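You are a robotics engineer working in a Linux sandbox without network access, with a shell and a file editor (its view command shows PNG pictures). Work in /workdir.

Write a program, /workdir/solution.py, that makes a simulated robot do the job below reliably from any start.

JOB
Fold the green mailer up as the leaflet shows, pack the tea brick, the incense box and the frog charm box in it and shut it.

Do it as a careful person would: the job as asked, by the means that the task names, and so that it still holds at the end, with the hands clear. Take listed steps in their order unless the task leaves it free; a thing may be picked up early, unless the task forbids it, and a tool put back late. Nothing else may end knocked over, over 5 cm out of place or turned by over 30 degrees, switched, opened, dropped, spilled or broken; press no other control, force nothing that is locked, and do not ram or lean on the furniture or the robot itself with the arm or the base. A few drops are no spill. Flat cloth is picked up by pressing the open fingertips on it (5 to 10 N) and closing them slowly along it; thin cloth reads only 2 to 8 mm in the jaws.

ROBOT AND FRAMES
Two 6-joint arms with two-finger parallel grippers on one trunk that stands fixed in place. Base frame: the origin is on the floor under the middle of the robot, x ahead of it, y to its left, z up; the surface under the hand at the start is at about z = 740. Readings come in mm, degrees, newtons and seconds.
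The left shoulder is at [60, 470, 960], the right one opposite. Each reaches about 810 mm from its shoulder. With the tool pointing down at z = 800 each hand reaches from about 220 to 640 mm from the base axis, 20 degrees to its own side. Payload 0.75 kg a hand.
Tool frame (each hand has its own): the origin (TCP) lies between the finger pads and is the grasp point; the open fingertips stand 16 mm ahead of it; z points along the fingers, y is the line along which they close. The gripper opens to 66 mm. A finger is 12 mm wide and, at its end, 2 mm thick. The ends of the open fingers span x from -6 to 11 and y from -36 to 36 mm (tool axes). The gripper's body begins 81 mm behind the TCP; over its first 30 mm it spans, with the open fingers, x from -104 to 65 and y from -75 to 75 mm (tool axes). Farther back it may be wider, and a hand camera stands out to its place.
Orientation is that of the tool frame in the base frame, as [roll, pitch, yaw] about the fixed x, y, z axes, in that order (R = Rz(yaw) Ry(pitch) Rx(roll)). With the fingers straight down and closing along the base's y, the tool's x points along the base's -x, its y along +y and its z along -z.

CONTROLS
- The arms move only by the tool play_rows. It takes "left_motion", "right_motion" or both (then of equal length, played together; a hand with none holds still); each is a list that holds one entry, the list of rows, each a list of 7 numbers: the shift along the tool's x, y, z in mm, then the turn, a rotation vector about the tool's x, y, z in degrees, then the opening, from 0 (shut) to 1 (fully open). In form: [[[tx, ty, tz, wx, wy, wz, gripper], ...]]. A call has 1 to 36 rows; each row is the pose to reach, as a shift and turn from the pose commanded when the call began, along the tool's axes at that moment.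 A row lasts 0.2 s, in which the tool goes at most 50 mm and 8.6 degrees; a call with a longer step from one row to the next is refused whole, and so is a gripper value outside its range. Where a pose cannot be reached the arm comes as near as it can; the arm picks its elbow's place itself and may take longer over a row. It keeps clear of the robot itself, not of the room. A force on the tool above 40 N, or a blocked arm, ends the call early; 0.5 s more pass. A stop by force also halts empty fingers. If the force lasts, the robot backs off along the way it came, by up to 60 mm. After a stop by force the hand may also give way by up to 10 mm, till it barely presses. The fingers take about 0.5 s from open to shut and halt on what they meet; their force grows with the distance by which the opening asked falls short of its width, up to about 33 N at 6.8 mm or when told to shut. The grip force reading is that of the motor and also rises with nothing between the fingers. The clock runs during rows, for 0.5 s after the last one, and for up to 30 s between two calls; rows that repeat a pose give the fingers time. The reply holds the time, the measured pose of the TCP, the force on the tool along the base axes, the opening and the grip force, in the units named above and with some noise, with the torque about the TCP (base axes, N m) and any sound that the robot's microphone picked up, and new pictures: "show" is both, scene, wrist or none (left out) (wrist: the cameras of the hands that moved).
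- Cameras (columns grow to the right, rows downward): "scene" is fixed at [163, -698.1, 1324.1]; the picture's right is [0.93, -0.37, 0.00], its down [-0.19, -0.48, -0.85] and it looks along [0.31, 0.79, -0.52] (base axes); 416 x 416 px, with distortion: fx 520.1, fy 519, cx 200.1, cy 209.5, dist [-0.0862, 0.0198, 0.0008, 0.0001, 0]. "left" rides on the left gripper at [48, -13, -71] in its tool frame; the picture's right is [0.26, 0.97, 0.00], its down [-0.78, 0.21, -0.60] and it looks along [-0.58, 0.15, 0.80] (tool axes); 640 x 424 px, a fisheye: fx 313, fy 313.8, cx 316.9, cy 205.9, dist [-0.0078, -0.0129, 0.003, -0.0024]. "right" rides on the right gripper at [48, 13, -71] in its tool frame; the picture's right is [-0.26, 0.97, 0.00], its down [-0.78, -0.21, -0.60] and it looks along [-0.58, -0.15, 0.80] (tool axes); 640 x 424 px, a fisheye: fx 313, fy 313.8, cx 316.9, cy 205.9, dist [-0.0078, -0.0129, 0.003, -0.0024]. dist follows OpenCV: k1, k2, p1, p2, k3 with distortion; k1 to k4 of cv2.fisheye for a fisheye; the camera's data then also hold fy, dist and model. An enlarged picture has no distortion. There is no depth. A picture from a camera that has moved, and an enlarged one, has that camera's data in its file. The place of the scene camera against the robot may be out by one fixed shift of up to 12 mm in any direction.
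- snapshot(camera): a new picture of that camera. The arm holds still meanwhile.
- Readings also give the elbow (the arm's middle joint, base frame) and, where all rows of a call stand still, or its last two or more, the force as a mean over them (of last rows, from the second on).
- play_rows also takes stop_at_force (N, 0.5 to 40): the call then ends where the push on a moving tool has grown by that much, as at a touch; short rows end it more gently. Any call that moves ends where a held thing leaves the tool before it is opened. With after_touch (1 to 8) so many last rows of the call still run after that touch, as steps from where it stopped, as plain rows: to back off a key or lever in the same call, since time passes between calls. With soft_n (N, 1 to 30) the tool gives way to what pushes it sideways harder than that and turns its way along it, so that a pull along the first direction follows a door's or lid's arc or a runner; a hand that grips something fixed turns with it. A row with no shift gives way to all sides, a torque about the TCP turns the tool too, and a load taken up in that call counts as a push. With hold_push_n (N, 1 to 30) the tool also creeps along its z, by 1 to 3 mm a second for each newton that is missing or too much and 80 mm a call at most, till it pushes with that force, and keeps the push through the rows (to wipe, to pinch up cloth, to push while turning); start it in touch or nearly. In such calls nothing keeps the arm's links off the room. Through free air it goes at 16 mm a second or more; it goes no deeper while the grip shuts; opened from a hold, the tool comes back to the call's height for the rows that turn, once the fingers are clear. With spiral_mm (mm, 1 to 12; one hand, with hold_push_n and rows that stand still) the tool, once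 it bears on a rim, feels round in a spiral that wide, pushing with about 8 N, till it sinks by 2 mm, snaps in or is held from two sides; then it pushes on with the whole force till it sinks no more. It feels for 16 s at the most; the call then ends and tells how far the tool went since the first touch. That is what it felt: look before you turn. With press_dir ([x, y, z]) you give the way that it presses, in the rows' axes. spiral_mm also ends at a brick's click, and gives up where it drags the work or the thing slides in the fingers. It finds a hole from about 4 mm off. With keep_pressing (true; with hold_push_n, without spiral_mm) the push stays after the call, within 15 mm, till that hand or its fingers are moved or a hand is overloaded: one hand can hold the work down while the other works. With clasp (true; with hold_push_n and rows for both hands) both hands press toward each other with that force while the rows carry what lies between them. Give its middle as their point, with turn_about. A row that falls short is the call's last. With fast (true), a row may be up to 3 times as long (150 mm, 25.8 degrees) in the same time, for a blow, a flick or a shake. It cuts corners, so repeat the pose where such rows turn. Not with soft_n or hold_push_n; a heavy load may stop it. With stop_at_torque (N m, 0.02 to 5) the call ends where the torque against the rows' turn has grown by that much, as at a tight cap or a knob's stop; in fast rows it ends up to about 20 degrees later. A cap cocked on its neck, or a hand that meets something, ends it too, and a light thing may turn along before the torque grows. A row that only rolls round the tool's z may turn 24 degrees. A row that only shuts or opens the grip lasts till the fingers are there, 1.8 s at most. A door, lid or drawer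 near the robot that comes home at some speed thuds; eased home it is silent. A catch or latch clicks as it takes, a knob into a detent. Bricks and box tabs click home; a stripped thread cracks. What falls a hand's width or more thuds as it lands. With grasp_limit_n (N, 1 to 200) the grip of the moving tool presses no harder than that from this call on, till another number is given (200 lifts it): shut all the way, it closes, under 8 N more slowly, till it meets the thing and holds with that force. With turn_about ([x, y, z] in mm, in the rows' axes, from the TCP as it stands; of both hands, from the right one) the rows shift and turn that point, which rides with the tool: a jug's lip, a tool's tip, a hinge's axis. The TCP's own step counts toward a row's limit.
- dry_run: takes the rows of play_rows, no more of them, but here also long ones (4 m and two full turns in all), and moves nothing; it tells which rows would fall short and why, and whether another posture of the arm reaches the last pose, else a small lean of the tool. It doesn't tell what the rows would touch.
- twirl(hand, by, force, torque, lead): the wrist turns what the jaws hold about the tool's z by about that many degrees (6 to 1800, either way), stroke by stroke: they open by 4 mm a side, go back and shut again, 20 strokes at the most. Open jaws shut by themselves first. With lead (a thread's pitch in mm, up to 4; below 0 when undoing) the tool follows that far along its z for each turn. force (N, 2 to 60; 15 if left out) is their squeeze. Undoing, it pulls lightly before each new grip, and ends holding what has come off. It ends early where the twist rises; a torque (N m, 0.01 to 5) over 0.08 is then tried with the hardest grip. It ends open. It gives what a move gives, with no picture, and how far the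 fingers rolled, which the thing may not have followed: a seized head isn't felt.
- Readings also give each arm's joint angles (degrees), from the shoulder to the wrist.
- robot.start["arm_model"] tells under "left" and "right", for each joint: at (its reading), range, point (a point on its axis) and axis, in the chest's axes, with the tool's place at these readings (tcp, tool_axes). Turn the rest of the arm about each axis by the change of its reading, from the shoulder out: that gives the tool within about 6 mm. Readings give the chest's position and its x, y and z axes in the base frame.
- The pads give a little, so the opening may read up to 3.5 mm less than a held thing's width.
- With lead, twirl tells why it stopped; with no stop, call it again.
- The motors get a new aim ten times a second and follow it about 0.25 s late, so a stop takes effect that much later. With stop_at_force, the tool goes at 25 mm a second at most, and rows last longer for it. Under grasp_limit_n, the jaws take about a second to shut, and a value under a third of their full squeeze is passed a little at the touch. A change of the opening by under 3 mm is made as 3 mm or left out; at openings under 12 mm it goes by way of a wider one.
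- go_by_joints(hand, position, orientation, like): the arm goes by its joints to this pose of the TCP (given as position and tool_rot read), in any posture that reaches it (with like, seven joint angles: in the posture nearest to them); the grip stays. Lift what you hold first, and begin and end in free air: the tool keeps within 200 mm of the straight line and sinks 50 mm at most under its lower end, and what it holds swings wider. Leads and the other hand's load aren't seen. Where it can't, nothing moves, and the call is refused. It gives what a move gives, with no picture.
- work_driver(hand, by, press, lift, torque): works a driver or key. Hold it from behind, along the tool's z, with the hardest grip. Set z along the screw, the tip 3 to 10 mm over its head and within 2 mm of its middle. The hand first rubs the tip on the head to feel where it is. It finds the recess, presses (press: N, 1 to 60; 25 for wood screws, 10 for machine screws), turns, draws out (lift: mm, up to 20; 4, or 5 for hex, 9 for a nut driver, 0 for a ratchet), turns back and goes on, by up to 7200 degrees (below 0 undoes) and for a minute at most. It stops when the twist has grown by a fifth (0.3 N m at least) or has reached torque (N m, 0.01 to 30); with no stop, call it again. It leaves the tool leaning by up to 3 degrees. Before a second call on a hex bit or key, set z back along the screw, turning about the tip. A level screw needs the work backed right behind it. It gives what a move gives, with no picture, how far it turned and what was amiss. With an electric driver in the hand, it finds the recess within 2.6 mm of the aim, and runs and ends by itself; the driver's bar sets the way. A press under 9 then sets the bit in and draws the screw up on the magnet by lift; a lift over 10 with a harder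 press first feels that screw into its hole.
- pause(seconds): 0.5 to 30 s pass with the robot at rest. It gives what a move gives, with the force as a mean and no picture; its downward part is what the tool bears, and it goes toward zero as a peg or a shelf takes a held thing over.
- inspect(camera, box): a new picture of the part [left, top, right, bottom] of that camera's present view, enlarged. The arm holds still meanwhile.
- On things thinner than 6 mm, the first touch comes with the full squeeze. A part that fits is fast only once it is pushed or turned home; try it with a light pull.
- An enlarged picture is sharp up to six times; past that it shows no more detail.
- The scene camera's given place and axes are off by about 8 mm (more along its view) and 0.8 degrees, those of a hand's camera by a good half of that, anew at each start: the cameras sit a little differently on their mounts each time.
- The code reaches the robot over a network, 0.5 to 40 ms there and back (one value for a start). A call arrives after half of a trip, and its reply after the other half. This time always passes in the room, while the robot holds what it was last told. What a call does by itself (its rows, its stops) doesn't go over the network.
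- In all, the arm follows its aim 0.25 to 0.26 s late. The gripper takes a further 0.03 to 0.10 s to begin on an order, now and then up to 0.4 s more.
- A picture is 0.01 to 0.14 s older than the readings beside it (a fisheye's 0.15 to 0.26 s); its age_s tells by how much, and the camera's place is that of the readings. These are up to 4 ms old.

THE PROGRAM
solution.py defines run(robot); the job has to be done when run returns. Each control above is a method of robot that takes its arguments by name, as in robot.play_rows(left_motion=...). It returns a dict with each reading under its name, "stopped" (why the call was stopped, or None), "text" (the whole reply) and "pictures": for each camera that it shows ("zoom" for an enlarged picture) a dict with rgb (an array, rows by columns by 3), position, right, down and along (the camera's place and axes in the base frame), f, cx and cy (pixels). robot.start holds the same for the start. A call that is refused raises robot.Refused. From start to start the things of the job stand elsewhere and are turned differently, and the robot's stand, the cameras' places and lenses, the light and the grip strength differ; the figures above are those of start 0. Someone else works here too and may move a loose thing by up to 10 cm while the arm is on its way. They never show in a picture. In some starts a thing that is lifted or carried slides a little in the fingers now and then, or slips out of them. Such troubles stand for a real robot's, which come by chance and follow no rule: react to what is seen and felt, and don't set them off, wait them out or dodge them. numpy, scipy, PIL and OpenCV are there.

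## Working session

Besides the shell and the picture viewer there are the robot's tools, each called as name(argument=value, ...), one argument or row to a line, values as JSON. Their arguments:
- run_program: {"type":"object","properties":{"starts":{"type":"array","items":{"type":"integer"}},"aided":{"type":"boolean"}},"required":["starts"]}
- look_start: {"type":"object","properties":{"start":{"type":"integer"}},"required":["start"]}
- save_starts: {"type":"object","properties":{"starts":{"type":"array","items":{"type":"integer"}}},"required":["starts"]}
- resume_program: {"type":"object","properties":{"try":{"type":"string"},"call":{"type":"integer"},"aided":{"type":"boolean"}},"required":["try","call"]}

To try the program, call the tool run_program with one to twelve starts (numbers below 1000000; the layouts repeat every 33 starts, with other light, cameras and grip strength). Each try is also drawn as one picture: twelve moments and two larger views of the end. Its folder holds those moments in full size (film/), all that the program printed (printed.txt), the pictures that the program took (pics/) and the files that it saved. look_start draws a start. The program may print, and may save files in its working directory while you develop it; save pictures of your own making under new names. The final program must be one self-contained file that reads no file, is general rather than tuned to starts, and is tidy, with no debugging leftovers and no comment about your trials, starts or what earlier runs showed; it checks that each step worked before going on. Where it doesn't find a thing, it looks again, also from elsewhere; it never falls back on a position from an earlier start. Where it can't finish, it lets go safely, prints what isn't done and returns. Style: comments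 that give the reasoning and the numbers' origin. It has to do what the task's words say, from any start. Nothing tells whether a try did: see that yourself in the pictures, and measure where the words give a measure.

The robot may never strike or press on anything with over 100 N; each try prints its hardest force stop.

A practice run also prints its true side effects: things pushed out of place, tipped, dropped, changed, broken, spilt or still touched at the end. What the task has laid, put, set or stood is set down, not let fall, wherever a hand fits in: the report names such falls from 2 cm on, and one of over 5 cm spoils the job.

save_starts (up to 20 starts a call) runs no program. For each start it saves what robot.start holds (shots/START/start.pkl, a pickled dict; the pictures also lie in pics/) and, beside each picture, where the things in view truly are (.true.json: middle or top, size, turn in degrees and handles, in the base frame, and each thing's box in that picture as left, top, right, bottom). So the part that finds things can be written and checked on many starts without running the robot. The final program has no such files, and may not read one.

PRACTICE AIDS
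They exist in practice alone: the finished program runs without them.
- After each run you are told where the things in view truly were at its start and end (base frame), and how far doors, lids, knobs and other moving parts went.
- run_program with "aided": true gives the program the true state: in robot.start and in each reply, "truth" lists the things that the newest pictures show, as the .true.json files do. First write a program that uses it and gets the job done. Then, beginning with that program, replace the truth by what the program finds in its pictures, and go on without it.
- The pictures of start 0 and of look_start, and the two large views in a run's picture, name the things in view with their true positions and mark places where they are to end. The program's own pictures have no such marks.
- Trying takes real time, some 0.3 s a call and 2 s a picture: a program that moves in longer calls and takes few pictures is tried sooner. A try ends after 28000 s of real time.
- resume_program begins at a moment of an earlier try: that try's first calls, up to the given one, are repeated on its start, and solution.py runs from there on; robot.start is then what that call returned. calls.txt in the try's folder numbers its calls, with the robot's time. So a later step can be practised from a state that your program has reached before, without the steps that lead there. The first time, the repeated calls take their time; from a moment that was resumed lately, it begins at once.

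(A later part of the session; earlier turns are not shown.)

```bash
cd /workdir; python3 - <<'E'
def rep(f,a,b):
    s=open(f).read(); assert s.count(a)==1,(f,a,s.count(a)); open(f,'w').write(s.replace(a,b))
rep('src/b_arm.py',"""        self.kink = atan2(norm(upper[:2]), upper[2]) - model['at'][1]
""","""        # The upper arm leans further ahead than its joint reads. It may also lean back, so the sign counts.
        self.kink = atan2(upper @ rz(-self.sign * model['at'][0]) @ X, upper[2]) - model['at'][1]
""")
E
cd src; ./mk.sh; cd ..; python3 dev/model.py; grep -n "\.start\b\|start\[" solution.py; diff solution.py dev/solution_128.py; awk 'length>120' solution.py | wc -l; OMP_NUM_THREADS=1 python3 dev/opening.py 300; cp solution.py dev/solution_134.py; rm -rf dev/src_134; cp -r src dev/src_134; python3 dev/inside.py 132
```

```text
n sign q1 kink upper fore reach shoulder miss chest
min [  0.    -1.   -18.3   11.21 305.78 299.9  199.7   60.   470.   960.     0.1   -0.3   -0.2  959.8 ]
med [202.5    0.    16.35  11.23 305.86 299.99 199.72  60.   470.   960.     0.4    0.     0.   960.  ]
max [1145.      1.     57.2    11.24  305.91  300.1   199.82   60.    470.    960.      0.82    0.2     0.3   960.3 ]
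[[  29.      1.     30.9    11.22  305.86  300.    199.82   60.    470.    960.      0.82   -0.      0.    960.  ]
 [   3.      1.      9.3    11.23  305.83  300.02  199.71   60.    470.    960.      0.8    -0.      0.1   959.9 ]
 [1013.      1.     12.4    11.24  305.85  299.91  199.81   60.    470.    960.      0.79    0.     -0.1   960.  ]
 [1116.      1.     23.4    11.23  305.87  299.95  199.72   60.    470.    960.      0.78   -0.     -0.    960.1 ]
 [1019.      1.     35.6    11.24  305.89  299.91  199.72   60.    470.    960.      0.78    0.     -0.    960.  ]
 [ 422.      1.     38.1    11.23  305.91  299.95  199.73   60.    470.    960.      0.75   -0.2     0.2   960.  ]]
146:        model = start['arm_model'][name]
150:        self.shoulder = points[1] + np.round(start['chest position'])
843:        self.arms = {1: Arm(robot.start, 'left'), -1: Arm(robot.start, 'right')}
154,155c154
<         # The upper arm leans further ahead than its joint reads. It may also lean back, so the sign counts.
<         self.kink = atan2(upper @ rz(-self.sign * model['at'][0]) @ X, upper[2]) - model['at'][1]
---
>         self.kink = atan2(norm(upper[:2]), upper[2]) - model['at'][1]
0
374 tested; slowest 0.1 s
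```

View /workdir/tmp/in.png

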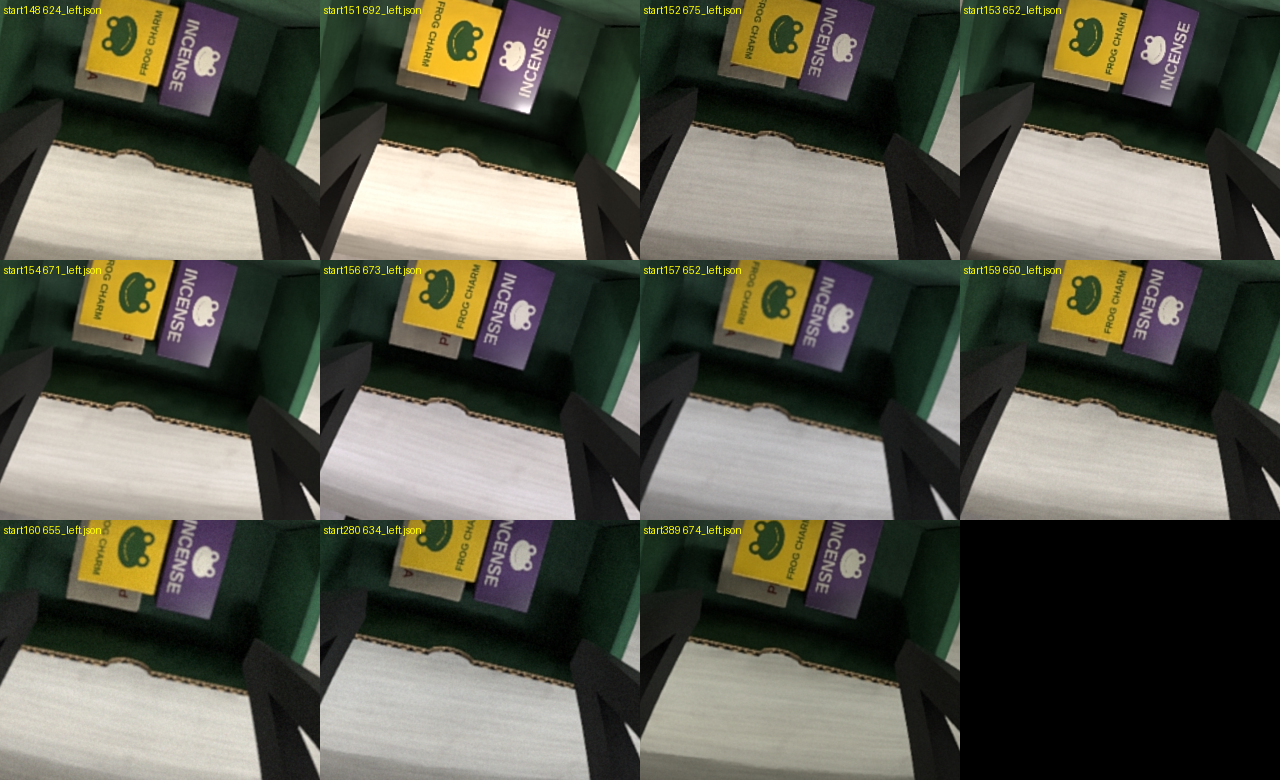

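run_program(
  starts=[379,224,412,500001,612345,73019,284466,905112,41877,350208,777013,128950],
)

```text
start 379: the program ran to its end; ended at 1950 s after 663 calls; force stops 0; side effects: none; picture: runs/134_start379/film.png
truly, at the start (base frame, mm): green mailer middle [330.0, -129.0, 741.0], turned -86.0 degrees; tea brick middle [437.0, 205.0, 748.0], turned -101.0 degrees; green mailer inside top [334.0, -129.0, 743.0], turned -86.0 degrees; incense box middle [341.0, -417.0, 748.0], turned -5.0 degrees; frog charm box middle [468.0, -385.0, 748.0], turned -30.0 degrees; green mailer left wall top middle [318.0, 29.0, 741.0], turned to -0.0 degrees (shut 90.0, open 0.0); green mailer left outer wall middle [321.0, -8.0, 741.0], turned to -0.0 degrees (shut 90.0, open 0.0); green mailer left inner wall middle [315.0, 65.0, 741.0], turned to -0.0 degrees (shut 90.0, open 0.0); green mailer left back ear middle [404.0, -16.0, 741.0], turned to 0.0 degrees (shut 90.0, open 0.0); green mailer left front ear middle [240.0, -29.0, 741.0], turned to -0.0 degrees (shut 90.0, open 0.0); green mailer left lid wing middle [488.0, -15.0, 741.0], turned to 0.0 degrees (shut 90.0, open 0.0); green mailer back wall middle [414.0, -123.0, 741.0], turned to -0.0 degrees (shut 90.0, open 0.0); green mailer right inner wall middle [345.0, -323.0, 741.0], turned to -0.0 degrees (shut 90.0, open 0.0); green mailer right wall top middle [342.0, -288.0, 741.0], turned to -0.0 degrees (shut 90.0, open 0.0); green mailer front wall middle [247.0, -136.0, 741.0], turned to 0.0 degrees (shut 90.0, open 0.0); green mailer lid middle [496.0, -116.0, 741.0], turned to -0.0 degrees (shut 90.0, open 0.0)
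truly, at the end (base frame, mm): green mailer right wall top middle [400.0, -82.0, 808.0], turned to 94.8 degrees (shut 90.0, open 0.0); green mailer left wall top middle [414.0, 88.0, 808.0], turned to 94.4 degrees (shut 90.0, open 0.0); green mailer right outer wall middle [399.0, -85.0, 775.0], turned to 89.6 degrees (shut 90.0, open 0.0); green mailer right lid wing middle [402.0, -74.0, 782.0], turned to 89.9 degrees (shut 90.0, open 0.0); green mailer left outer wall middle [415.0, 91.0, 775.0], turned to 89.6 degrees (shut 90.0, open 0.0); green mailer left lid wing middle [415.0, 78.0, 782.0], turned to 92.6 degrees (shut 90.0, open 0.0); green mailer right inner wall middle [400.0, -78.0, 775.0], turned to 84.5 degrees (shut 90.0, open 0.0); green mailer left inner wall middle [414.0, 84.0, 775.0], turned to 85.0 degrees (shut 90.0, open 0.0); green mailer lid middle [407.0, 3.0, 806.0], turned to 91.5 degrees (shut 90.0, open 0.0); green mailer front wall middle [356.0, 7.0, 775.0], turned to 89.2 degrees (shut 90.0, open 0.0); green mailer back wall middle [457.0, -1.0, 775.0], turned to 91.1 degrees (shut 90.0, open 0.0); white mug lid middle [295.0, 440.0, 755.0], turned -90.0 degrees; clear cover middle [440.0, 515.0, 796.0], turned -90.0 degrees; steel infuser middle [295.0, 530.0, 760.0], turned -90.0 degrees; small teal cup middle [400.0, -550.0, 759.0], turned -90.0 degrees; small yellow cup middle [310.0, -550.0, 759.0], turned -90.0 degrees
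truly, parts that move: green mailer left wall top turns from 90 (shut) to 0 (open) degrees: -0 at the start, -0.3 to 103.4 on the way, 94.4 at the end; green mailer left outer wall turns from 90 (shut) to 0 (open) degrees: -0 at the start, -0 to 90.5 on the way, 89.6 at the end; green mailer left inner wall turns from 90 (shut) to 0 (open) degrees: -0 at the start, -0 to 112.8 on the way, 85 at the end; green mailer left back ear turns from 90 (shut) to 0 (open) degrees: 0 at the start, -28.4 to 169.6 on the way, 89.5 at the end; green mailer left front ear turns from 90 (shut) to 0 (open) degrees: -0 at the start, -25.7 to 172 on the way, 89.4 at the end; green mailer left lid wing turns from 90 (shut) to 0 (open) degrees: 0 at the start, 0 to 172 on the way, 92.6 at the end; green mailer back wall turns from 90 (shut) to 0 (open) degrees: -0 at the start, -0 to 149 on the way, 91.1 at the end; green mailer right inner wall turns from 90 (shut) to 0 (open) degrees: -0 at the start, -0 to 113.1 on the way, 84.5 at the end
The mailer is folded, packed and shut.

start 224: the program ran to its end; ended at 1951 s after 666 calls; force stops 0; side effects: none; picture: runs/134_start224/film.png
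truly, at the start (base frame, mm): green mailer middle [270.0, -117.0, 741.0], turned -104.0 degrees; tea brick middle [521.0, 165.0, 748.0], turned -107.0 degrees; green mailer inside top [274.0, -118.0, 743.0], turned -104.0 degrees; incense box middle [504.0, -309.0, 748.0], turned 30.0 degrees; frog charm box middle [329.0, -368.0, 748.0], turned 126.0 degrees; green mailer left back ear middle [375.0, -33.0, 741.0], turned to 0.0 degrees (shut 90.0, open 0.0); green mailer left wall top middle [307.0, 37.0, 741.0], turned to -0.0 degrees (shut 90.0, open 0.0); green mailer left outer wall middle [298.0, 1.0, 741.0], turned to -0.0 degrees (shut 90.0, open 0.0); green mailer left inner wall middle [315.0, 72.0, 741.0], turned to -0.0 degrees (shut 90.0, open 0.0); green mailer left lid wing middle [455.0, -57.0, 741.0], turned to 0.0 degrees (shut 90.0, open 0.0); green mailer left front ear middle [214.0, 6.0, 741.0], turned to -0.0 degrees (shut 90.0, open 0.0); green mailer back wall middle [351.0, -137.0, 741.0], turned to -0.0 degrees (shut 90.0, open 0.0); green mailer lid middle [431.0, -156.0, 741.0], turned to -0.0 degrees (shut 90.0, open 0.0); green mailer right inner wall middle [224.0, -307.0, 741.0], turned to -0.0 degrees (shut 90.0, open 0.0); green mailer right wall top middle [233.0, -272.0, 741.0], turned to -0.0 degrees (shut 90.0, open 0.0); green mailer front wall middle [188.0, -98.0, 741.0], turned to 0.0 degrees (shut 90.0, open 0.0)
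truly, at the end (base frame, mm): green mailer right wall top middle [401.0, -93.0, 808.0], turned to 94.2 degrees (shut 90.0, open 0.0); green mailer left wall top middle [418.0, 77.0, 809.0], turned to 87.6 degrees (shut 90.0, open 0.0); green mailer right outer wall middle [400.0, -96.0, 775.0], turned to 89.6 degrees (shut 90.0, open 0.0); green mailer right lid wing middle [404.0, -83.0, 782.0], turned to 94.4 degrees (shut 90.0, open 0.0); green mailer right inner wall middle [401.0, -89.0, 775.0], turned to 85.2 degrees (shut 90.0, open 0.0); green mailer left outer wall middle [418.0, 80.0, 775.0], turned to 89.6 degrees (shut 90.0, open 0.0); green mailer left inner wall middle [417.0, 73.0, 776.0], turned to 91.7 degrees (shut 90.0, open 0.0); green mailer left lid wing middle [419.0, 67.0, 782.0], turned to 93.4 degrees (shut 90.0, open 0.0); green mailer lid middle [409.0, -8.0, 806.0], turned to 91.5 degrees (shut 90.0, open 0.0); green mailer front wall middle [359.0, -3.0, 775.0], turned to 89.2 degrees (shut 90.0, open 0.0); green mailer tuck flap middle [362.0, -3.0, 774.0], turned to 88.1 degrees (shut 90.0, open 0.0); green mailer back wall middle [459.0, -13.0, 775.0], turned to 91.1 degrees (shut 90.0, open 0.0); white mug lid middle [295.0, 440.0, 755.0], turned -90.0 degrees; clear cover middle [440.0, 515.0, 796.0], turned -90.0 degrees; steel infuser middle [295.0, 530.0, 760.0], turned -90.0 degrees; small teal cup middle [400.0, -550.0, 759.0], turned -90.0 degrees
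truly, parts that move: green mailer left back ear turns from 90 (shut) to 0 (open) degrees: 0 at the start, -29.4 to 171.9 on the way, 89.5 at the end; green mailer left wall top turns from 90 (shut) to 0 (open) degrees: -0 at the start, -0.1 to 103.2 on the way, 87.6 at the end; green mailer left outer wall turns from 90 (shut) to 0 (open) degrees: -0 at the start, -0 to 90.4 on the way, 89.6 at the end; green mailer left inner wall turns from 90 (shut) to 0 (open) degrees: -0 at the start, -0 to 112 on the way, 91.7 at the end; green mailer left lid wing turns from 90 (shut) to 0 (open) degrees: 0 at the start, 0 to 166.2 on the way, 93.4 at the end; green mailer left front ear turns from 90 (shut) to 0 (open) degrees: -0 at the start, -26.7 to 172 on the way, 89.7 at the end; green mailer back wall turns from 90 (shut) to 0 (open) degrees: -0 at the start, -0 to 149.3 on the way, 91.1 at the end; green mailer lid turns from 90 (shut) to 0 (open) degrees: -0 at the start, -1.9 to 91.5 on the way, 91.5 at the end
The mailer is folded, packed and shut.

start 412: the program ran to its end; ended at 524 s after 183 calls; force stops 0; side effects: none; picture: runs/134_start412/film.png
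truly, at the start (base frame, mm): green mailer middle [330.0, -129.0, 741.0], turned -86.0 degrees; tea brick middle [437.0, 205.0, 748.0], turned -101.0 degrees; green mailer inside top [334.0, -129.0, 743.0], turned -86.0 degrees; incense box middle [341.0, -417.0, 748.0], turned -5.0 degrees; frog charm box middle [468.0, -385.0, 748.0], turned -30.0 degrees; green mailer left outer wall middle [321.0, -8.0, 741.0], turned to -0.0 degrees (shut 90.0, open 0.0); green mailer left front ear middle [240.0, -29.0, 741.0], turned to -0.0 degrees (shut 90.0, open 0.0); green mailer left wall top middle [318.0, 29.0, 741.0], turned to -0.0 degrees (shut 90.0, open 0.0); green mailer left inner wall middle [315.0, 65.0, 741.0], turned to -0.0 degrees (shut 90.0, open 0.0); green mailer left back ear middle [404.0, -16.0, 741.0], turned to 0.0 degrees (shut 90.0, open 0.0); green mailer front wall middle [247.0, -136.0, 741.0], turned to 0.0 degrees (shut 90.0, open 0.0); green mailer back wall middle [414.0, -123.0, 741.0], turned to -0.0 degrees (shut 90.0, open 0.0); green mailer left lid wing middle [488.0, -15.0, 741.0], turned to 0.0 degrees (shut 90.0, open 0.0); green mailer right inner wall middle [345.0, -323.0, 741.0], turned to -0.0 degrees (shut 90.0, open 0.0); green mailer right wall top middle [342.0, -288.0, 741.0], turned to -0.0 degrees (shut 90.0, open 0.0); green mailer right front ear middle [256.0, -242.0, 741.0], turned to -0.0 degrees (shut 90.0, open 0.0)
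truly, at the end (base frame, mm): green mailer middle [354.0, -14.0, 742.0], turned -43.0 degrees; tea brick middle [288.0, 288.0, 748.0], turned -90.0 degrees; green mailer inside top [357.0, -11.0, 743.0], turned -43.0 degrees; incense box middle [341.0, -417.0, 748.0], turned -5.0 degrees; frog charm box middle [468.0, -385.0, 748.0], turned -30.0 degrees; green mailer left lid wing middle [395.0, 176.0, 742.0], turned to 0.1 degrees (shut 90.0, open 0.0); green mailer right front ear middle [376.0, -148.0, 742.0], turned to 0.0 degrees (shut 90.0, open 0.0); green mailer left back ear middle [333.0, 119.0, 742.0], turned to 0.1 degrees (shut 90.0, open 0.0); green mailer right wall top middle [470.0, -123.0, 742.0], turned to 0.3 degrees (shut 90.0, open 0.0); green mailer right outer wall middle [443.0, -98.0, 742.0], turned to 0.0 degrees (shut 90.0, open 0.0); green mailer right inner wall middle [496.0, -148.0, 742.0], turned to 0.1 degrees (shut 90.0, open 0.0); green mailer lid middle [469.0, 107.0, 742.0], turned to -0.0 degrees (shut 90.0, open 0.0); green mailer tuck flap middle [523.0, 164.0, 742.0], turned to 0.0 degrees (shut 90.0, open 0.0); green mailer front wall middle [297.0, -75.0, 742.0], turned to 0.0 degrees (shut 90.0, open 0.0); green mailer back wall middle [412.0, 47.0, 742.0], turned to 0.0 degrees (shut 90.0, open 0.0); green mailer left wall top middle [239.0, 95.0, 742.0], turned to 0.3 degrees (shut 90.0, open 0.0)
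truly, parts that move: green mailer left outer wall turns from 90 (shut) to 0 (open) degrees: -0 at the start, -0 to 0.4 on the way, 0.1 at the end; green mailer left front ear turns from 90 (shut) to 0 (open) degrees: -0 at the start, -0 to 0.1 on the way, 0.1 at the end; green mailer left wall top turns from 90 (shut) to 0 (open) degrees: -0 at the start, -0 to 0.3 on the way, 0.3 at the end; green mailer left inner wall turns from 90 (shut) to 0 (open) degrees: -0 at the start, -0 to 0.1 on the way, 0.1 at the end; green mailer left back ear turns from 90 (shut) to 0 (open) degrees: 0 at the start, 0 to 0.1 on the way, 0.1 at the end; green mailer front wall turns from 90 (shut) to 0 (open) degrees: 0 at the start, 0 to 0.2 on the way, 0 at the end; green mailer back wall turns from 90 (shut) to 0 (open) degrees: -0 at the start, -0 to -0 on the way, 0 at the end; green mailer left lid wing turns from 90 (shut) to 0 (open) degrees: 0 at the start, 0 to 0.1 on the way, 0.1 at the end
Gave up: lifting the front wall. Not done: raising the front and back walls, folding the ears in, making the side walls, packing the three boxes, shutting the mailer.

start 500001: the program ran to its end; ended at 1916 s after 649 calls; force stops 0; side effects: none; picture: runs/134_start500001/film.png
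truly, at the start (base frame, mm): green mailer middle [311.0, -37.0, 741.0], turned -87.0 degrees; tea brick middle [470.0, 244.0, 748.0], turned 100.0 degrees; green mailer inside top [315.0, -37.0, 743.0], turned -87.0 degrees; incense box middle [585.0, -205.0, 748.0], turned -34.0 degrees; frog charm box middle [539.0, -322.0, 748.0], turned -45.0 degrees; green mailer left back ear middle [388.0, 74.0, 741.0], turned to 0.0 degrees (shut 90.0, open 0.0); green mailer left outer wall middle [305.0, 85.0, 741.0], turned to -0.0 degrees (shut 90.0, open 0.0); green mailer left wall top middle [303.0, 122.0, 741.0], turned to -0.0 degrees (shut 90.0, open 0.0); green mailer right inner wall middle [321.0, -232.0, 741.0], turned to -0.0 degrees (shut 90.0, open 0.0); green mailer back wall middle [395.0, -33.0, 741.0], turned to -0.0 degrees (shut 90.0, open 0.0); green mailer left inner wall middle [301.0, 158.0, 741.0], turned to -0.0 degrees (shut 90.0, open 0.0); green mailer right wall top middle [319.0, -196.0, 741.0], turned to -0.0 degrees (shut 90.0, open 0.0); green mailer left front ear middle [223.0, 66.0, 741.0], turned to -0.0 degrees (shut 90.0, open 0.0); green mailer left lid wing middle [471.0, 73.0, 741.0], turned to 0.0 degrees (shut 90.0, open 0.0); green mailer right back ear middle [399.0, -140.0, 741.0], turned to 0.0 degrees (shut 90.0, open 0.0); green mailer right outer wall middle [317.0, -159.0, 741.0], turned to -0.0 degrees (shut 90.0, open 0.0)
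truly, at the end (base frame, mm): green mailer right wall top middle [400.0, -86.0, 808.0], turned to 92.3 degrees (shut 90.0, open 0.0); green mailer left wall top middle [411.0, 84.0, 808.0], turned to 94.9 degrees (shut 90.0, open 0.0); green mailer right outer wall middle [400.0, -89.0, 775.0], turned to 89.6 degrees (shut 90.0, open 0.0); green mailer right lid wing middle [403.0, -77.0, 782.0], turned to 92.3 degrees (shut 90.0, open 0.0); green mailer right inner wall middle [400.0, -82.0, 776.0], turned to 87.1 degrees (shut 90.0, open 0.0); green mailer left outer wall middle [411.0, 88.0, 775.0], turned to 89.6 degrees (shut 90.0, open 0.0); green mailer left lid wing middle [412.0, 75.0, 782.0], turned to 93.1 degrees (shut 90.0, open 0.0); green mailer left inner wall middle [410.0, 81.0, 775.0], turned to 84.5 degrees (shut 90.0, open 0.0); green mailer lid middle [406.0, -1.0, 806.0], turned to 91.5 degrees (shut 90.0, open 0.0); green mailer front wall middle [355.0, 3.0, 775.0], turned to 89.2 degrees (shut 90.0, open 0.0); green mailer tuck flap middle [358.0, 2.0, 774.0], turned to 88.1 degrees (shut 90.0, open 0.0); green mailer back wall middle [455.0, -4.0, 775.0], turned to 91.1 degrees (shut 90.0, open 0.0); white mug lid middle [345.0, 490.0, 755.0], turned -90.0 degrees; small yellow cup middle [360.0, -500.0, 759.0], turned -90.0 degrees; small teal cup middle [450.0, -500.0, 759.0], turned -90.0 degrees; small white cup middle [540.0, -500.0, 759.0], turned -90.0 degrees
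truly, parts that move: green mailer left back ear turns from 90 (shut) to 0 (open) degrees: 0 at the start, -32 to 168.4 on the way, 89.5 at the end; green mailer left outer wall turns from 90 (shut) to 0 (open) degrees: -0 at the start, -0 to 90.4 on the way, 89.6 at the end; green mailer left wall top turns from 90 (shut) to 0 (open) degrees: -0 at the start, -0.6 to 110.1 on the way, 94.9 at the end; green mailer right inner wall turns from 90 (shut) to 0 (open) degrees: -0 at the start, -0 to 112.7 on the way, 87.1 at the end; green mailer back wall turns from 90 (shut) to 0 (open) degrees: -0 at the start, -0 to 150 on the way, 91.1 at the end; green mailer left inner wall turns from 90 (shut) to 0 (open) degrees: -0 at the start, -0 to 99.8 on the way, 84.5 at the end; green mailer right wall top turns from 90 (shut) to 0 (open) degrees: -0 at the start, -0.2 to 99.6 on the way, 92.3 at the end; green mailer left front ear turns from 90 (shut) to 0 (open) degrees: -0 at the start, -24.5 to 172 on the way, 89.4 at the end
The mailer is folded, packed and shut.

start 612345: the program ran to its end; ended at 1942 s after 662 calls; force stops 0; side effects: none; picture: runs/134_start612345/film.png
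truly, at the start (base frame, mm): green mailer middle [310.0, -38.0, 741.0], turned -84.0 degrees; tea brick middle [511.0, 290.0, 748.0], turned 165.0 degrees; green mailer inside top [314.0, -38.0, 743.0], turned -84.0 degrees; incense box middle [461.0, -271.0, 748.0], turned -6.0 degrees; frog charm box middle [613.0, -210.0, 748.0], turned 70.0 degrees; green mailer right wall top middle [327.0, -196.0, 741.0], turned to -0.0 degrees (shut 90.0, open 0.0); green mailer right inner wall middle [331.0, -232.0, 741.0], turned to -0.0 degrees (shut 90.0, open 0.0); green mailer right outer wall middle [323.0, -159.0, 741.0], turned to -0.0 degrees (shut 90.0, open 0.0); green mailer right back ear middle [404.0, -136.0, 741.0], turned to 0.0 degrees (shut 90.0, open 0.0); green mailer right lid wing middle [486.0, -121.0, 741.0], turned to 0.0 degrees (shut 90.0, open 0.0); green mailer right front ear middle [240.0, -154.0, 741.0], turned to -0.0 degrees (shut 90.0, open 0.0); green mailer left outer wall middle [296.0, 83.0, 741.0], turned to -0.0 degrees (shut 90.0, open 0.0); green mailer left wall top middle [292.0, 120.0, 741.0], turned to -0.0 degrees (shut 90.0, open 0.0); green mailer left front ear middle [216.0, 59.0, 741.0], turned to -0.0 degrees (shut 90.0, open 0.0); green mailer back wall middle [393.0, -29.0, 741.0], turned to -0.0 degrees (shut 90.0, open 0.0); green mailer left inner wall middle [288.0, 155.0, 741.0], turned to -0.0 degrees (shut 90.0, open 0.0)
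truly, at the end (base frame, mm): green mailer right wall top middle [397.0, -77.0, 808.0], turned to 94.6 degrees (shut 90.0, open 0.0); green mailer left wall top middle [408.0, 93.0, 808.0], turned to 94.8 degrees (shut 90.0, open 0.0); green mailer right outer wall middle [396.0, -80.0, 775.0], turned to 89.6 degrees (shut 90.0, open 0.0); green mailer right lid wing middle [399.0, -69.0, 782.0], turned to 90.1 degrees (shut 90.0, open 0.0); green mailer right inner wall middle [397.0, -73.0, 775.0], turned to 84.8 degrees (shut 90.0, open 0.0); green mailer left outer wall middle [409.0, 96.0, 775.0], turned to 89.6 degrees (shut 90.0, open 0.0); green mailer left lid wing middle [410.0, 85.0, 782.0], turned to 90.7 degrees (shut 90.0, open 0.0); green mailer left inner wall middle [408.0, 89.0, 775.0], turned to 84.6 degrees (shut 90.0, open 0.0); green mailer lid middle [403.0, 8.0, 806.0], turned to 91.5 degrees (shut 90.0, open 0.0); green mailer front wall middle [352.0, 12.0, 775.0], turned to 89.2 degrees (shut 90.0, open 0.0); green mailer tuck flap middle [355.0, 11.0, 774.0], turned to 88.1 degrees (shut 90.0, open 0.0); green mailer back wall middle [452.0, 5.0, 775.0], turned to 91.1 degrees (shut 90.0, open 0.0); small yellow cup middle [360.0, -450.0, 759.0], turned -90.0 degrees; small teal cup middle [450.0, -450.0, 759.0], turned -90.0 degrees; small white cup middle [540.0, -450.0, 759.0], turned -90.0 degrees; stepped side middle [475.0, -540.0, 811.0], turned -90.0 degrees
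truly, parts that move: green mailer right wall top turns from 90 (shut) to 0 (open) degrees: -0 at the start, -0.5 to 104.9 on the way, 94.6 at the end; green mailer right inner wall turns from 90 (shut) to 0 (open) degrees: -0 at the start, -0 to 115.1 on the way, 84.8 at the end; green mailer right outer wall turns from 90 (shut) to 0 (open) degrees: -0 at the start, -0.1 to 90.4 on the way, 89.6 at the end; green mailer right back ear turns from 90 (shut) to 0 (open) degrees: 0 at the start, -32.3 to 169.5 on the way, 89.5 at the end; green mailer right lid wing turns from 90 (shut) to 0 (open) degrees: 0 at the start, 0 to 165.4 on the way, 90.1 at the end; green mailer right front ear turns from 90 (shut) to 0 (open) degrees: -0 at the start, -30.8 to 171.7 on the way, 89.4 at the end; green mailer left outer wall turns from 90 (shut) to 0 (open) degrees: -0 at the start, -0 to 90.5 on the way, 89.6 at the end; green mailer left wall top turns from 90 (shut) to 0 (open) degrees: -0 at the start, -0.1 to 97.6 on the way, 94.8 at the end
The mailer is folded, packed and shut.

start 73019: the program ran to its end; ended at 1504 s after 521 calls; force stops 0; side effects: none; picture: runs/134_start73019/film.png
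truly, at the start (base frame, mm): green mailer middle [365.0, 118.0, 741.0], turned -81.0 degrees; tea brick middle [466.0, 354.0, 748.0], turned -22.0 degrees; green mailer inside top [369.0, 118.0, 743.0], turned -81.0 degrees; incense box middle [575.0, -132.0, 748.0], turned 123.0 degrees; frog charm box middle [525.0, -41.0, 748.0], turned -141.0 degrees; green mailer right inner wall middle [394.0, -75.0, 741.0], turned to -0.0 degrees (shut 90.0, open 0.0); green mailer right wall top middle [389.0, -39.0, 741.0], turned to -0.0 degrees (shut 90.0, open 0.0); green mailer right outer wall middle [383.0, -3.0, 741.0], turned to -0.0 degrees (shut 90.0, open 0.0); green mailer right front ear middle [299.0, -1.0, 741.0], turned to -0.0 degrees (shut 90.0, open 0.0); green mailer left lid wing middle [514.0, 243.0, 741.0], turned to 0.0 degrees (shut 90.0, open 0.0); green mailer left back ear middle [430.0, 236.0, 741.0], turned to 0.0 degrees (shut 90.0, open 0.0); green mailer left inner wall middle [335.0, 310.0, 741.0], turned to -0.0 degrees (shut 90.0, open 0.0); green mailer right back ear middle [463.0, 24.0, 741.0], turned to 0.0 degrees (shut 90.0, open 0.0); green mailer left wall top middle [341.0, 275.0, 741.0], turned to -0.0 degrees (shut 90.0, open 0.0); green mailer left outer wall middle [346.0, 238.0, 741.0], turned to -0.0 degrees (shut 90.0, open 0.0); green mailer front wall middle [282.0, 105.0, 741.0], turned to 0.0 degrees (shut 90.0, open 0.0)
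truly, at the end (base frame, mm): green mailer middle [394.0, -5.0, 741.0], turned -90.0 degrees; tea brick middle [287.0, 334.0, 748.0], turned -91.0 degrees; green mailer inside top [398.0, -5.0, 743.0], turned -90.0 degrees; incense box middle [538.0, -235.0, 748.0], turned 44.0 degrees; frog charm box middle [285.0, -212.0, 748.0], turned -91.0 degrees; green mailer right inner wall middle [392.0, -171.0, 810.0], turned to 28.5 degrees (shut 90.0, open 0.0); green mailer right lid wing middle [445.0, -107.0, 857.0], turned to 1.3 degrees (shut 90.0, open 0.0); green mailer left lid wing middle [447.0, 96.0, 857.0], turned to 0.0 degrees (shut 90.0, open 0.0); green mailer left wall top middle [394.0, 80.0, 808.0], turned to 94.1 degrees (shut 90.0, open 0.0); green mailer right wall top middle [392.0, -153.0, 779.0], turned to 1.3 degrees (shut 90.0, open 0.0); green mailer tuck flap middle [444.0, -5.0, 936.0], turned to 5.7 degrees (shut 90.0, open 0.0); green mailer left outer wall middle [394.0, 84.0, 775.0], turned to 89.6 degrees (shut 90.0, open 0.0); green mailer left front ear middle [366.0, 80.0, 773.0], turned to 89.4 degrees (shut 90.0, open 0.0); green mailer left inner wall middle [394.0, 76.0, 775.0], turned to 85.3 degrees (shut 90.0, open 0.0); green mailer right outer wall middle [393.0, -122.0, 759.0], turned to 32.2 degrees (shut 90.0, open 0.0); green mailer left back ear middle [423.0, 80.0, 774.0], turned to 89.4 degrees (shut 90.0, open 0.0)
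truly, parts that move: green mailer right inner wall turns from 90 (shut) to 0 (open) degrees: -0 at the start, -0 to 56.6 on the way, 28.5 at the end; green mailer right wall top turns from 90 (shut) to 0 (open) degrees: -0 at the start, -0.6 to 11.4 on the way, 1.3 at the end; green mailer right outer wall turns from 90 (shut) to 0 (open) degrees: -0 at the start, -0.1 to 70.7 on the way, 32.2 at the end; green mailer right front ear turns from 90 (shut) to 0 (open) degrees: -0 at the start, -29.4 to 169.9 on the way, 90.1 at the end; green mailer left lid wing turns from 90 (shut) to 0 (open) degrees: 0 at the start, 0 to 0 on the way, 0 at the end; green mailer left back ear turns from 90 (shut) to 0 (open) degrees: 0 at the start, -31.8 to 172 on the way, 89.4 at the end; green mailer left inner wall turns from 90 (shut) to 0 (open) degrees: -0 at the start, -0 to 111.3 on the way, 85.3 at the end; green mailer right back ear turns from 90 (shut) to 0 (open) degrees: 0 at the start, -31.8 to 169.6 on the way, 90 at the end
A setback in raising the side walls and rolling them in: the right hand cannot make its stroke.
A setback in raising the side walls and rolling them in: the right hand cannot make its stroke.
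A setback in raising the side walls and rolling them in: the right hand cannot make its stroke.
A setback in raising the side walls and rolling them in: the right hand cannot make its stroke.
Gave up: raising the side walls and rolling them in. Not done: making the side walls, packing the three boxes, shutting the mailer.

start 284466: the program ran to its end; ended at 832 s after 292 calls; force stops 0; side effects: none; picture: runs/134_start284466/film.png
truly, at the start (base frame, mm): green mailer middle [260.0, 7.0, 741.0], turned -93.0 degrees; tea brick middle [424.0, 247.0, 748.0], turned -97.0 degrees; green mailer inside top [264.0, 6.0, 743.0], turned -93.0 degrees; incense box middle [340.0, -283.0, 748.0], turned -109.0 degrees; frog charm box middle [465.0, -219.0, 748.0], turned 24.0 degrees; green mailer right back ear middle [336.0, -105.0, 741.0], turned to 0.0 degrees (shut 90.0, open 0.0); green mailer right lid wing middle [419.0, -105.0, 741.0], turned to 0.0 degrees (shut 90.0, open 0.0); green mailer left back ear middle [348.0, 108.0, 741.0], turned to 0.0 degrees (shut 90.0, open 0.0); green mailer right inner wall middle [248.0, -188.0, 741.0], turned to -0.0 degrees (shut 90.0, open 0.0); green mailer left outer wall middle [267.0, 128.0, 741.0], turned to -0.0 degrees (shut 90.0, open 0.0); green mailer left wall top middle [269.0, 165.0, 741.0], turned to -0.0 degrees (shut 90.0, open 0.0); green mailer right wall top middle [250.0, -152.0, 741.0], turned to -0.0 degrees (shut 90.0, open 0.0); green mailer left inner wall middle [271.0, 201.0, 741.0], turned to -0.0 degrees (shut 90.0, open 0.0); green mailer right outer wall middle [252.0, -115.0, 741.0], turned to -0.0 degrees (shut 90.0, open 0.0); green mailer left lid wing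 middle [431.0, 98.0, 741.0], turned to 0.0 degrees (shut 90.0, open 0.0); green mailer back wall middle [344.0, 1.0, 741.0], turned to -0.0 degrees (shut 90.0, open 0.0)
truly, at the end (base frame, mm): green mailer middle [413.0, 2.0, 741.0], turned -87.0 degrees; tea brick middle [501.0, 250.0, 748.0], turned -45.0 degrees; green mailer inside top [417.0, 2.0, 743.0], turned -87.0 degrees; incense box middle [298.0, -290.0, 748.0], turned -90.0 degrees; frog charm box middle [499.0, -288.0, 748.0], turned 91.0 degrees; green mailer left lid wing middle [496.0, 107.0, 851.0], turned to 0.1 degrees (shut 90.0, open 0.0); green mailer right lid wing middle [505.0, -95.0, 851.0], turned to 0.1 degrees (shut 90.0, open 0.0); green mailer right front ear middle [361.0, -107.0, 773.0], turned to -11.4 degrees (shut 90.0, open 0.0); green mailer left front ear middle [351.0, 106.0, 773.0], turned to -11.4 degrees (shut 90.0, open 0.0); green mailer right inner wall middle [422.0, -193.0, 742.0], turned to 0.1 degrees (shut 90.0, open 0.0); green mailer left inner wall middle [404.0, 197.0, 742.0], turned to 0.2 degrees (shut 90.0, open 0.0); green mailer right wall top middle [420.0, -157.0, 742.0], turned to -0.1 degrees (shut 90.0, open 0.0); green mailer left wall top middle [406.0, 161.0, 742.0], turned to 0.2 degrees (shut 90.0, open 0.0); green mailer left back ear middle [449.0, 89.0, 779.0], turned to 90.2 degrees (shut 90.0, open 0.0); green mailer right outer wall middle [419.0, -120.0, 742.0], turned to 0.0 degrees (shut 90.0, open 0.0); green mailer left outer wall middle [408.0, 124.0, 742.0], turned to 0.0 degrees (shut 90.0, open 0.0)
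truly, parts that move: green mailer right back ear turns from 90 (shut) to 0 (open) degrees: 0 at the start, -31.6 to 0.1 on the way, -13.1 at the end; green mailer right lid wing turns from 90 (shut) to 0 (open) degrees: 0 at the start, 0 to 0.1 on the way, 0.1 at the end; green mailer left back ear turns from 90 (shut) to 0 (open) degrees: 0 at the start, -31.6 to 170.4 on the way, 90.2 at the end; green mailer right inner wall turns from 90 (shut) to 0 (open) degrees: -0 at the start, -0 to 0.1 on the way, 0.1 at the end; green mailer left outer wall turns from 90 (shut) to 0 (open) degrees: -0 at the start, -2.1 to 0.1 on the way, 0 at the end; green mailer left wall top turns from 90 (shut) to 0 (open) degrees: -0 at the start, -0.2 to 2 on the way, 0.2 at the end; green mailer right wall top turns from 90 (shut) to 0 (open) degrees: -0 at the start, -0.1 to 0.1 on the way, -0.1 at the end; green mailer left inner wall turns from 90 (shut) to 0 (open) degrees: -0 at the start, -0 to 0.2 on the way, 0.2 at the end
Gave up: a move was cut short: out of reach. Not done: folding the ears in, making the side walls, packing the three boxes, shutting the mailer.

start 905112: the program ran to its end; ended at 1994 s after 675 calls; force stops 0; side effects: none; picture: runs/134_start905112/film.png
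truly, at the start (base frame, mm): green mailer middle [312.0, 102.0, 741.0], turned -119.0 degrees; tea brick middle [530.0, 280.0, 748.0], turned 147.0 degrees; green mailer inside top [315.0, 100.0, 743.0], turned -119.0 degrees; incense box middle [390.0, -233.0, 748.0], turned -118.0 degrees; frog charm box middle [506.0, -215.0, 748.0], turned -59.0 degrees; green mailer left outer wall middle [370.0, 208.0, 741.0], turned to -0.0 degrees (shut 90.0, open 0.0); green mailer left back ear middle [435.0, 156.0, 741.0], turned to 0.0 degrees (shut 90.0, open 0.0); green mailer left wall top middle [388.0, 241.0, 741.0], turned to -0.0 degrees (shut 90.0, open 0.0); green mailer left inner wall middle [405.0, 272.0, 741.0], turned to -0.0 degrees (shut 90.0, open 0.0); green mailer left front ear middle [291.0, 235.0, 741.0], turned to -0.0 degrees (shut 90.0, open 0.0); green mailer back wall middle [385.0, 61.0, 741.0], turned to -0.0 degrees (shut 90.0, open 0.0); green mailer left lid wing middle [506.0, 111.0, 741.0], turned to 0.0 degrees (shut 90.0, open 0.0); green mailer front wall middle [238.0, 142.0, 741.0], turned to 0.0 degrees (shut 90.0, open 0.0); green mailer lid middle [457.0, 21.0, 741.0], turned to -0.0 degrees (shut 90.0, open 0.0); green mailer right back ear middle [332.0, -32.0, 741.0], turned to 0.0 degrees (shut 90.0, open 0.0); green mailer right outer wall middle [253.0, -5.0, 741.0], turned to -0.0 degrees (shut 90.0, open 0.0)
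truly, at the end (base frame, mm): green mailer right wall top middle [411.0, -83.0, 808.0], turned to 94.8 degrees (shut 90.0, open 0.0); green mailer left wall top middle [403.0, 87.0, 808.0], turned to 94.8 degrees (shut 90.0, open 0.0); green mailer right outer wall middle [411.0, -86.0, 775.0], turned to 89.6 degrees (shut 90.0, open 0.0); green mailer left outer wall middle [403.0, 91.0, 775.0], turned to 89.6 degrees (shut 90.0, open 0.0); green mailer right lid wing middle [412.0, -73.0, 782.0], turned to 93.9 degrees (shut 90.0, open 0.0); green mailer left lid wing middle [406.0, 78.0, 782.0], turned to 92.9 degrees (shut 90.0, open 0.0); green mailer right inner wall middle [411.0, -79.0, 775.0], turned to 84.6 degrees (shut 90.0, open 0.0); green mailer left inner wall middle [403.0, 84.0, 775.0], turned to 84.6 degrees (shut 90.0, open 0.0); green mailer lid middle [407.0, 2.0, 806.0], turned to 91.5 degrees (shut 90.0, open 0.0); green mailer front wall middle [356.0, 0.0, 775.0], turned to 89.2 degrees (shut 90.0, open 0.0); green mailer tuck flap middle [359.0, 0.0, 774.0], turned to 88.1 degrees (shut 90.0, open 0.0); green mailer back wall middle [457.0, 5.0, 775.0], turned to 91.1 degrees (shut 90.0, open 0.0); small yellow cup middle [310.0, -450.0, 759.0], turned -90.0 degrees; small teal cup middle [400.0, -450.0, 759.0], turned -90.0 degrees; small white cup middle [490.0, -450.0, 759.0], turned -90.0 degrees; stepped side middle [425.0, -540.0, 811.0], turned -90.0 degrees
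truly, parts that move: green mailer left outer wall turns from 90 (shut) to 0 (open) degrees: -0 at the start, -0.4 to 90.5 on the way, 89.6 at the end; green mailer left back ear turns from 90 (shut) to 0 (open) degrees: 0 at the start, -31.8 to 171.5 on the way, 89.5 at the end; green mailer left wall top turns from 90 (shut) to 0 (open) degrees: -0 at the start, -0.5 to 95.3 on the way, 94.8 at the end; green mailer left inner wall turns from 90 (shut) to 0 (open) degrees: -0 at the start, -0 to 112.4 on the way, 84.6 at the end; green mailer left front ear turns from 90 (shut) to 0 (open) degrees: -0 at the start, -29.9 to 172 on the way, 89.4 at the end; green mailer back wall turns from 90 (shut) to 0 (open) degrees: -0 at the start, -0 to 150 on the way, 91.1 at the end; green mailer left lid wing turns from 90 (shut) to 0 (open) degrees: 0 at the start, 0 to 169.7 on the way, 92.9 at the end; green mailer front wall turns from 90 (shut) to 0 (open) degrees: 0 at the start, 0 to 149.6 on the way, 89.2 at the end
The mailer is folded, packed and shut.

start 41877: the program ran to its end; ended at 2007 s after 688 calls; force stops 0; side effects: none; picture: runs/134_start41877/film.png
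truly, at the start (base frame, mm): green mailer middle [309.0, 25.0, 741.0], turned -65.0 degrees; tea brick middle [473.0, 244.0, 748.0], turned -164.0 degrees; green mailer inside top [313.0, 27.0, 743.0], turned -65.0 degrees; incense box middle [494.0, -119.0, 748.0], turned 6.0 degrees; frog charm box middle [559.0, -214.0, 748.0], turned 26.0 degrees; green mailer left back ear middle [340.0, 157.0, 741.0], turned to 0.0 degrees (shut 90.0, open 0.0); green mailer left outer wall middle [259.0, 136.0, 741.0], turned to -0.0 degrees (shut 90.0, open 0.0); green mailer back wall middle [386.0, 60.0, 741.0], turned to -0.0 degrees (shut 90.0, open 0.0); green mailer left wall top middle [243.0, 169.0, 741.0], turned to -0.0 degrees (shut 90.0, open 0.0); green mailer left lid wing middle [418.0, 186.0, 741.0], turned to 0.0 degrees (shut 90.0, open 0.0); green mailer lid middle [461.0, 94.0, 741.0], turned to -0.0 degrees (shut 90.0, open 0.0); green mailer left inner wall middle [228.0, 202.0, 741.0], turned to -0.0 degrees (shut 90.0, open 0.0); green mailer left front ear middle [190.0, 88.0, 741.0], turned to -0.0 degrees (shut 90.0, open 0.0); green mailer right wall top middle [375.0, -120.0, 741.0], turned to -0.0 degrees (shut 90.0, open 0.0); green mailer right front ear middle [279.0, -107.0, 741.0], turned to -0.0 degrees (shut 90.0, open 0.0); green mailer right inner wall middle [390.0, -152.0, 741.0], turned to -0.0 degrees (shut 90.0, open 0.0)
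truly, at the end (base frame, mm): green mailer right wall top middle [399.0, -81.0, 809.0], turned to 87.5 degrees (shut 90.0, open 0.0); green mailer left wall top middle [413.0, 89.0, 808.0], turned to 94.9 degrees (shut 90.0, open 0.0); green mailer right outer wall middle [398.0, -84.0, 775.0], turned to 89.6 degrees (shut 90.0, open 0.0); green mailer right lid wing middle [401.0, -72.0, 782.0], turned to 91.9 degrees (shut 90.0, open 0.0); green mailer right inner wall middle [399.0, -77.0, 776.0], turned to 91.9 degrees (shut 90.0, open 0.0); green mailer left outer wall middle [413.0, 92.0, 775.0], turned to 89.6 degrees (shut 90.0, open 0.0); green mailer left lid wing middle [414.0, 79.0, 782.0], turned to 92.8 degrees (shut 90.0, open 0.0); green mailer left inner wall middle [413.0, 85.0, 775.0], turned to 84.5 degrees (shut 90.0, open 0.0); green mailer lid middle [406.0, 4.0, 806.0], turned to 91.5 degrees (shut 90.0, open 0.0); green mailer front wall middle [355.0, 8.0, 775.0], turned to 89.2 degrees (shut 90.0, open 0.0); green mailer tuck flap middle [358.0, 8.0, 774.0], turned to 88.1 degrees (shut 90.0, open 0.0); green mailer back wall middle [456.0, 0.0, 775.0], turned to 91.1 degrees (shut 90.0, open 0.0); small yellow cup middle [360.0, -450.0, 759.0], turned -90.0 degrees; small teal cup middle [450.0, -450.0, 759.0], turned -90.0 degrees; small white cup middle [540.0, -450.0, 759.0], turned -90.0 degrees; stepped side middle [475.0, -540.0, 811.0], turned -90.0 degrees
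truly, parts that move: green mailer left back ear turns from 90 (shut) to 0 (open) degrees: 0 at the start, -32.7 to 172 on the way, 89.5 at the end; green mailer left outer wall turns from 90 (shut) to 0 (open) degrees: -0 at the start, -0 to 90.4 on the way, 89.6 at the end; green mailer back wall turns from 90 (shut) to 0 (open) degrees: -0 at the start, -0 to 150.3 on the way, 91.1 at the end; green mailer left wall top turns from 90 (shut) to 0 (open) degrees: -0 at the start, -0.3 to 109.8 on the way, 94.9 at the end; green mailer left lid wing turns from 90 (shut) to 0 (open) degrees: 0 at the start, 0 to 169.2 on the way, 92.8 at the end; green mailer lid turns from 90 (shut) to 0 (open) degrees: -0 at the start, -2 to 91.5 on the way, 91.5 at the end; green mailer left inner wall turns from 90 (shut) to 0 (open) degrees: -0 at the start, -0 to 111.5 on the way, 84.5 at the end; green mailer left front ear turns from 90 (shut) to 0 (open) degrees: -0 at the start, -26.1 to 172 on the way, 89.4 at the end
The mailer is folded, packed and shut.

start 350208: the program ran to its end; ended at 1997 s after 685 calls; force stops 0; side effects: none; picture: runs/134_start350208/film.png
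truly, at the start (base frame, mm): green mailer middle [287.0, -28.0, 741.0], turned -94.0 degrees; tea brick middle [461.0, 264.0, 748.0], turned -96.0 degrees; green mailer inside top [291.0, -28.0, 743.0], turned -94.0 degrees; incense box middle [529.0, -182.0, 748.0], turned 126.0 degrees; frog charm box middle [403.0, -250.0, 748.0], turned -151.0 degrees; small teal cup middle [400.0, -450.0, 759.0], turned -90.0 degrees; green mailer right lid wing middle [446.0, -141.0, 741.0], turned to 0.0 degrees (shut 90.0, open 0.0); small white cup middle [490.0, -450.0, 759.0], turned -90.0 degrees; green mailer right back ear middle [362.0, -141.0, 741.0], turned to 0.0 degrees (shut 90.0, open 0.0); green mailer right inner wall middle [274.0, -222.0, 741.0], turned to -0.0 degrees (shut 90.0, open 0.0); green mailer left outer wall middle [296.0, 94.0, 741.0], turned to -0.0 degrees (shut 90.0, open 0.0); small yellow cup middle [310.0, -450.0, 759.0], turned -90.0 degrees; green mailer right wall top middle [277.0, -187.0, 741.0], turned to -0.0 degrees (shut 90.0, open 0.0); green mailer left wall top middle [298.0, 130.0, 741.0], turned to -0.0 degrees (shut 90.0, open 0.0); green mailer left front ear middle [212.0, 84.0, 741.0], turned to -0.0 degrees (shut 90.0, open 0.0); green mailer left inner wall middle [301.0, 166.0, 741.0], turned to -0.0 degrees (shut 90.0, open 0.0)
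truly, at the end (base frame, mm): green mailer left wall top middle [404.0, 73.0, 808.0], turned to 94.7 degrees (shut 90.0, open 0.0); green mailer right wall top middle [401.0, -97.0, 808.0], turned to 94.8 degrees (shut 90.0, open 0.0); green mailer left outer wall middle [404.0, 76.0, 775.0], turned to 89.6 degrees (shut 90.0, open 0.0); green mailer left lid wing middle [406.0, 64.0, 782.0], turned to 92.4 degrees (shut 90.0, open 0.0); green mailer right outer wall middle [401.0, -101.0, 775.0], turned to 89.6 degrees (shut 90.0, open 0.0); green mailer left inner wall middle [404.0, 69.0, 775.0], turned to 84.7 degrees (shut 90.0, open 0.0); green mailer right lid wing middle [403.0, -89.0, 782.0], turned to 89.8 degrees (shut 90.0, open 0.0); green mailer right inner wall middle [401.0, -93.0, 775.0], turned to 84.5 degrees (shut 90.0, open 0.0); green mailer lid middle [403.0, -12.0, 806.0], turned to 91.5 degrees (shut 90.0, open 0.0); green mailer front wall middle [352.0, -11.0, 775.0], turned to 89.2 degrees (shut 90.0, open 0.0); green mailer tuck flap middle [355.0, -11.0, 774.0], turned to 88.1 degrees (shut 90.0, open 0.0); green mailer back wall middle [452.0, -13.0, 775.0], turned to 91.1 degrees (shut 90.0, open 0.0); small teal cup middle [400.0, -450.0, 759.0], turned -90.0 degrees; small yellow cup middle [310.0, -450.0, 759.0], turned -90.0 degrees; small white cup middle [490.0, -450.0, 759.0], turned -90.0 degrees; stepped side middle [425.0, -540.0, 811.0], turned -90.0 degrees
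truly, parts that move: green mailer right lid wing turns from 90 (shut) to 0 (open) degrees: 0 at the start, -0.4 to 167.6 on the way, 89.8 at the end; green mailer right back ear turns from 90 (shut) to 0 (open) degrees: 0 at the start, -33.2 to 166.5 on the way, 89.5 at the end; green mailer right inner wall turns from 90 (shut) to 0 (open) degrees: -0 at the start, -0 to 112.1 on the way, 84.5 at the end; green mailer left outer wall turns from 90 (shut) to 0 (open) degrees: -0 at the start, -1.7 to 90.4 on the way, 89.6 at the end; green mailer right wall top turns from 90 (shut) to 0 (open) degrees: -0 at the start, -0.1 to 107.3 on the way, 94.8 at the end; green mailer left wall top turns from 90 (shut) to 0 (open) degrees: -0 at the start, -0.2 to 95.7 on the way, 94.7 at the end; green mailer left front ear turns from 90 (shut) to 0 (open) degrees: -0 at the start, -27.8 to 168.7 on the way, 89.4 at the end; green mailer left inner wall turns from 90 (shut) to 0 (open) degrees: -0 at the start, -0 to 113 on the way, 84.7 at the end
The mailer is folded, packed and shut.

start 777013: the program ran to its end; ended at 2061 s after 719 calls; force stops 0; side effects: none; picture: runs/134_start777013/film.png
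truly, at the start (base frame, mm): green mailer middle [334.0, 52.0, 741.0], turned -88.0 degrees; tea brick middle [481.0, 293.0, 748.0], turned -70.0 degrees; green mailer inside top [338.0, 52.0, 743.0], turned -88.0 degrees; incense box middle [513.0, -136.0, 748.0], turned 24.0 degrees; frog charm box middle [485.0, -242.0, 748.0], turned 136.0 degrees; green mailer right wall top middle [341.0, -107.0, 741.0], turned to -0.0 degrees (shut 90.0, open 0.0); green mailer right inner wall middle [343.0, -143.0, 741.0], turned to -0.0 degrees (shut 90.0, open 0.0); green mailer right outer wall middle [339.0, -70.0, 741.0], turned to -0.0 degrees (shut 90.0, open 0.0); green mailer right front ear middle [256.0, -59.0, 741.0], turned to -0.0 degrees (shut 90.0, open 0.0); green mailer right back ear middle [421.0, -52.0, 741.0], turned to 0.0 degrees (shut 90.0, open 0.0); green mailer left back ear middle [412.0, 162.0, 741.0], turned to 0.0 degrees (shut 90.0, open 0.0); green mailer left outer wall middle [329.0, 174.0, 741.0], turned to -0.0 degrees (shut 90.0, open 0.0); green mailer left wall top middle [327.0, 211.0, 741.0], turned to -0.0 degrees (shut 90.0, open 0.0); green mailer left inner wall middle [326.0, 246.0, 741.0], turned to -0.0 degrees (shut 90.0, open 0.0); green mailer left lid wing middle [495.0, 160.0, 741.0], turned to 0.0 degrees (shut 90.0, open 0.0); green mailer back wall middle [418.0, 55.0, 741.0], turned to -0.0 degrees (shut 90.0, open 0.0)
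truly, at the end (base frame, mm): green mailer left wall top middle [410.0, 77.0, 808.0], turned to 94.8 degrees (shut 90.0, open 0.0); green mailer right wall top middle [398.0, -93.0, 808.0], turned to 92.8 degrees (shut 90.0, open 0.0); green mailer left outer wall middle [410.0, 80.0, 775.0], turned to 89.6 degrees (shut 90.0, open 0.0); green mailer left lid wing middle [411.0, 68.0, 782.0], turned to 91.2 degrees (shut 90.0, open 0.0); green mailer right outer wall middle [397.0, -96.0, 775.0], turned to 89.6 degrees (shut 90.0, open 0.0); green mailer left inner wall middle [410.0, 73.0, 775.0], turned to 84.6 degrees (shut 90.0, open 0.0); green mailer right lid wing middle [400.0, -84.0, 782.0], turned to 92.3 degrees (shut 90.0, open 0.0); green mailer right inner wall middle [398.0, -89.0, 776.0], turned to 86.6 degrees (shut 90.0, open 0.0); green mailer lid middle [404.0, -8.0, 806.0], turned to 91.5 degrees (shut 90.0, open 0.0); green mailer front wall middle [353.0, -4.0, 775.0], turned to 89.2 degrees (shut 90.0, open 0.0); green mailer back wall middle [454.0, -12.0, 775.0], turned to 91.1 degrees (shut 90.0, open 0.0); small teal cup middle [400.0, -450.0, 759.0], turned -90.0 degrees; small yellow cup middle [310.0, -450.0, 759.0], turned -90.0 degrees; small white cup middle [490.0, -450.0, 759.0], turned -90.0 degrees; stepped side middle [425.0, -540.0, 811.0], turned -90.0 degrees; white mug lid middle [295.0, 540.0, 755.0], turned -90.0 degrees
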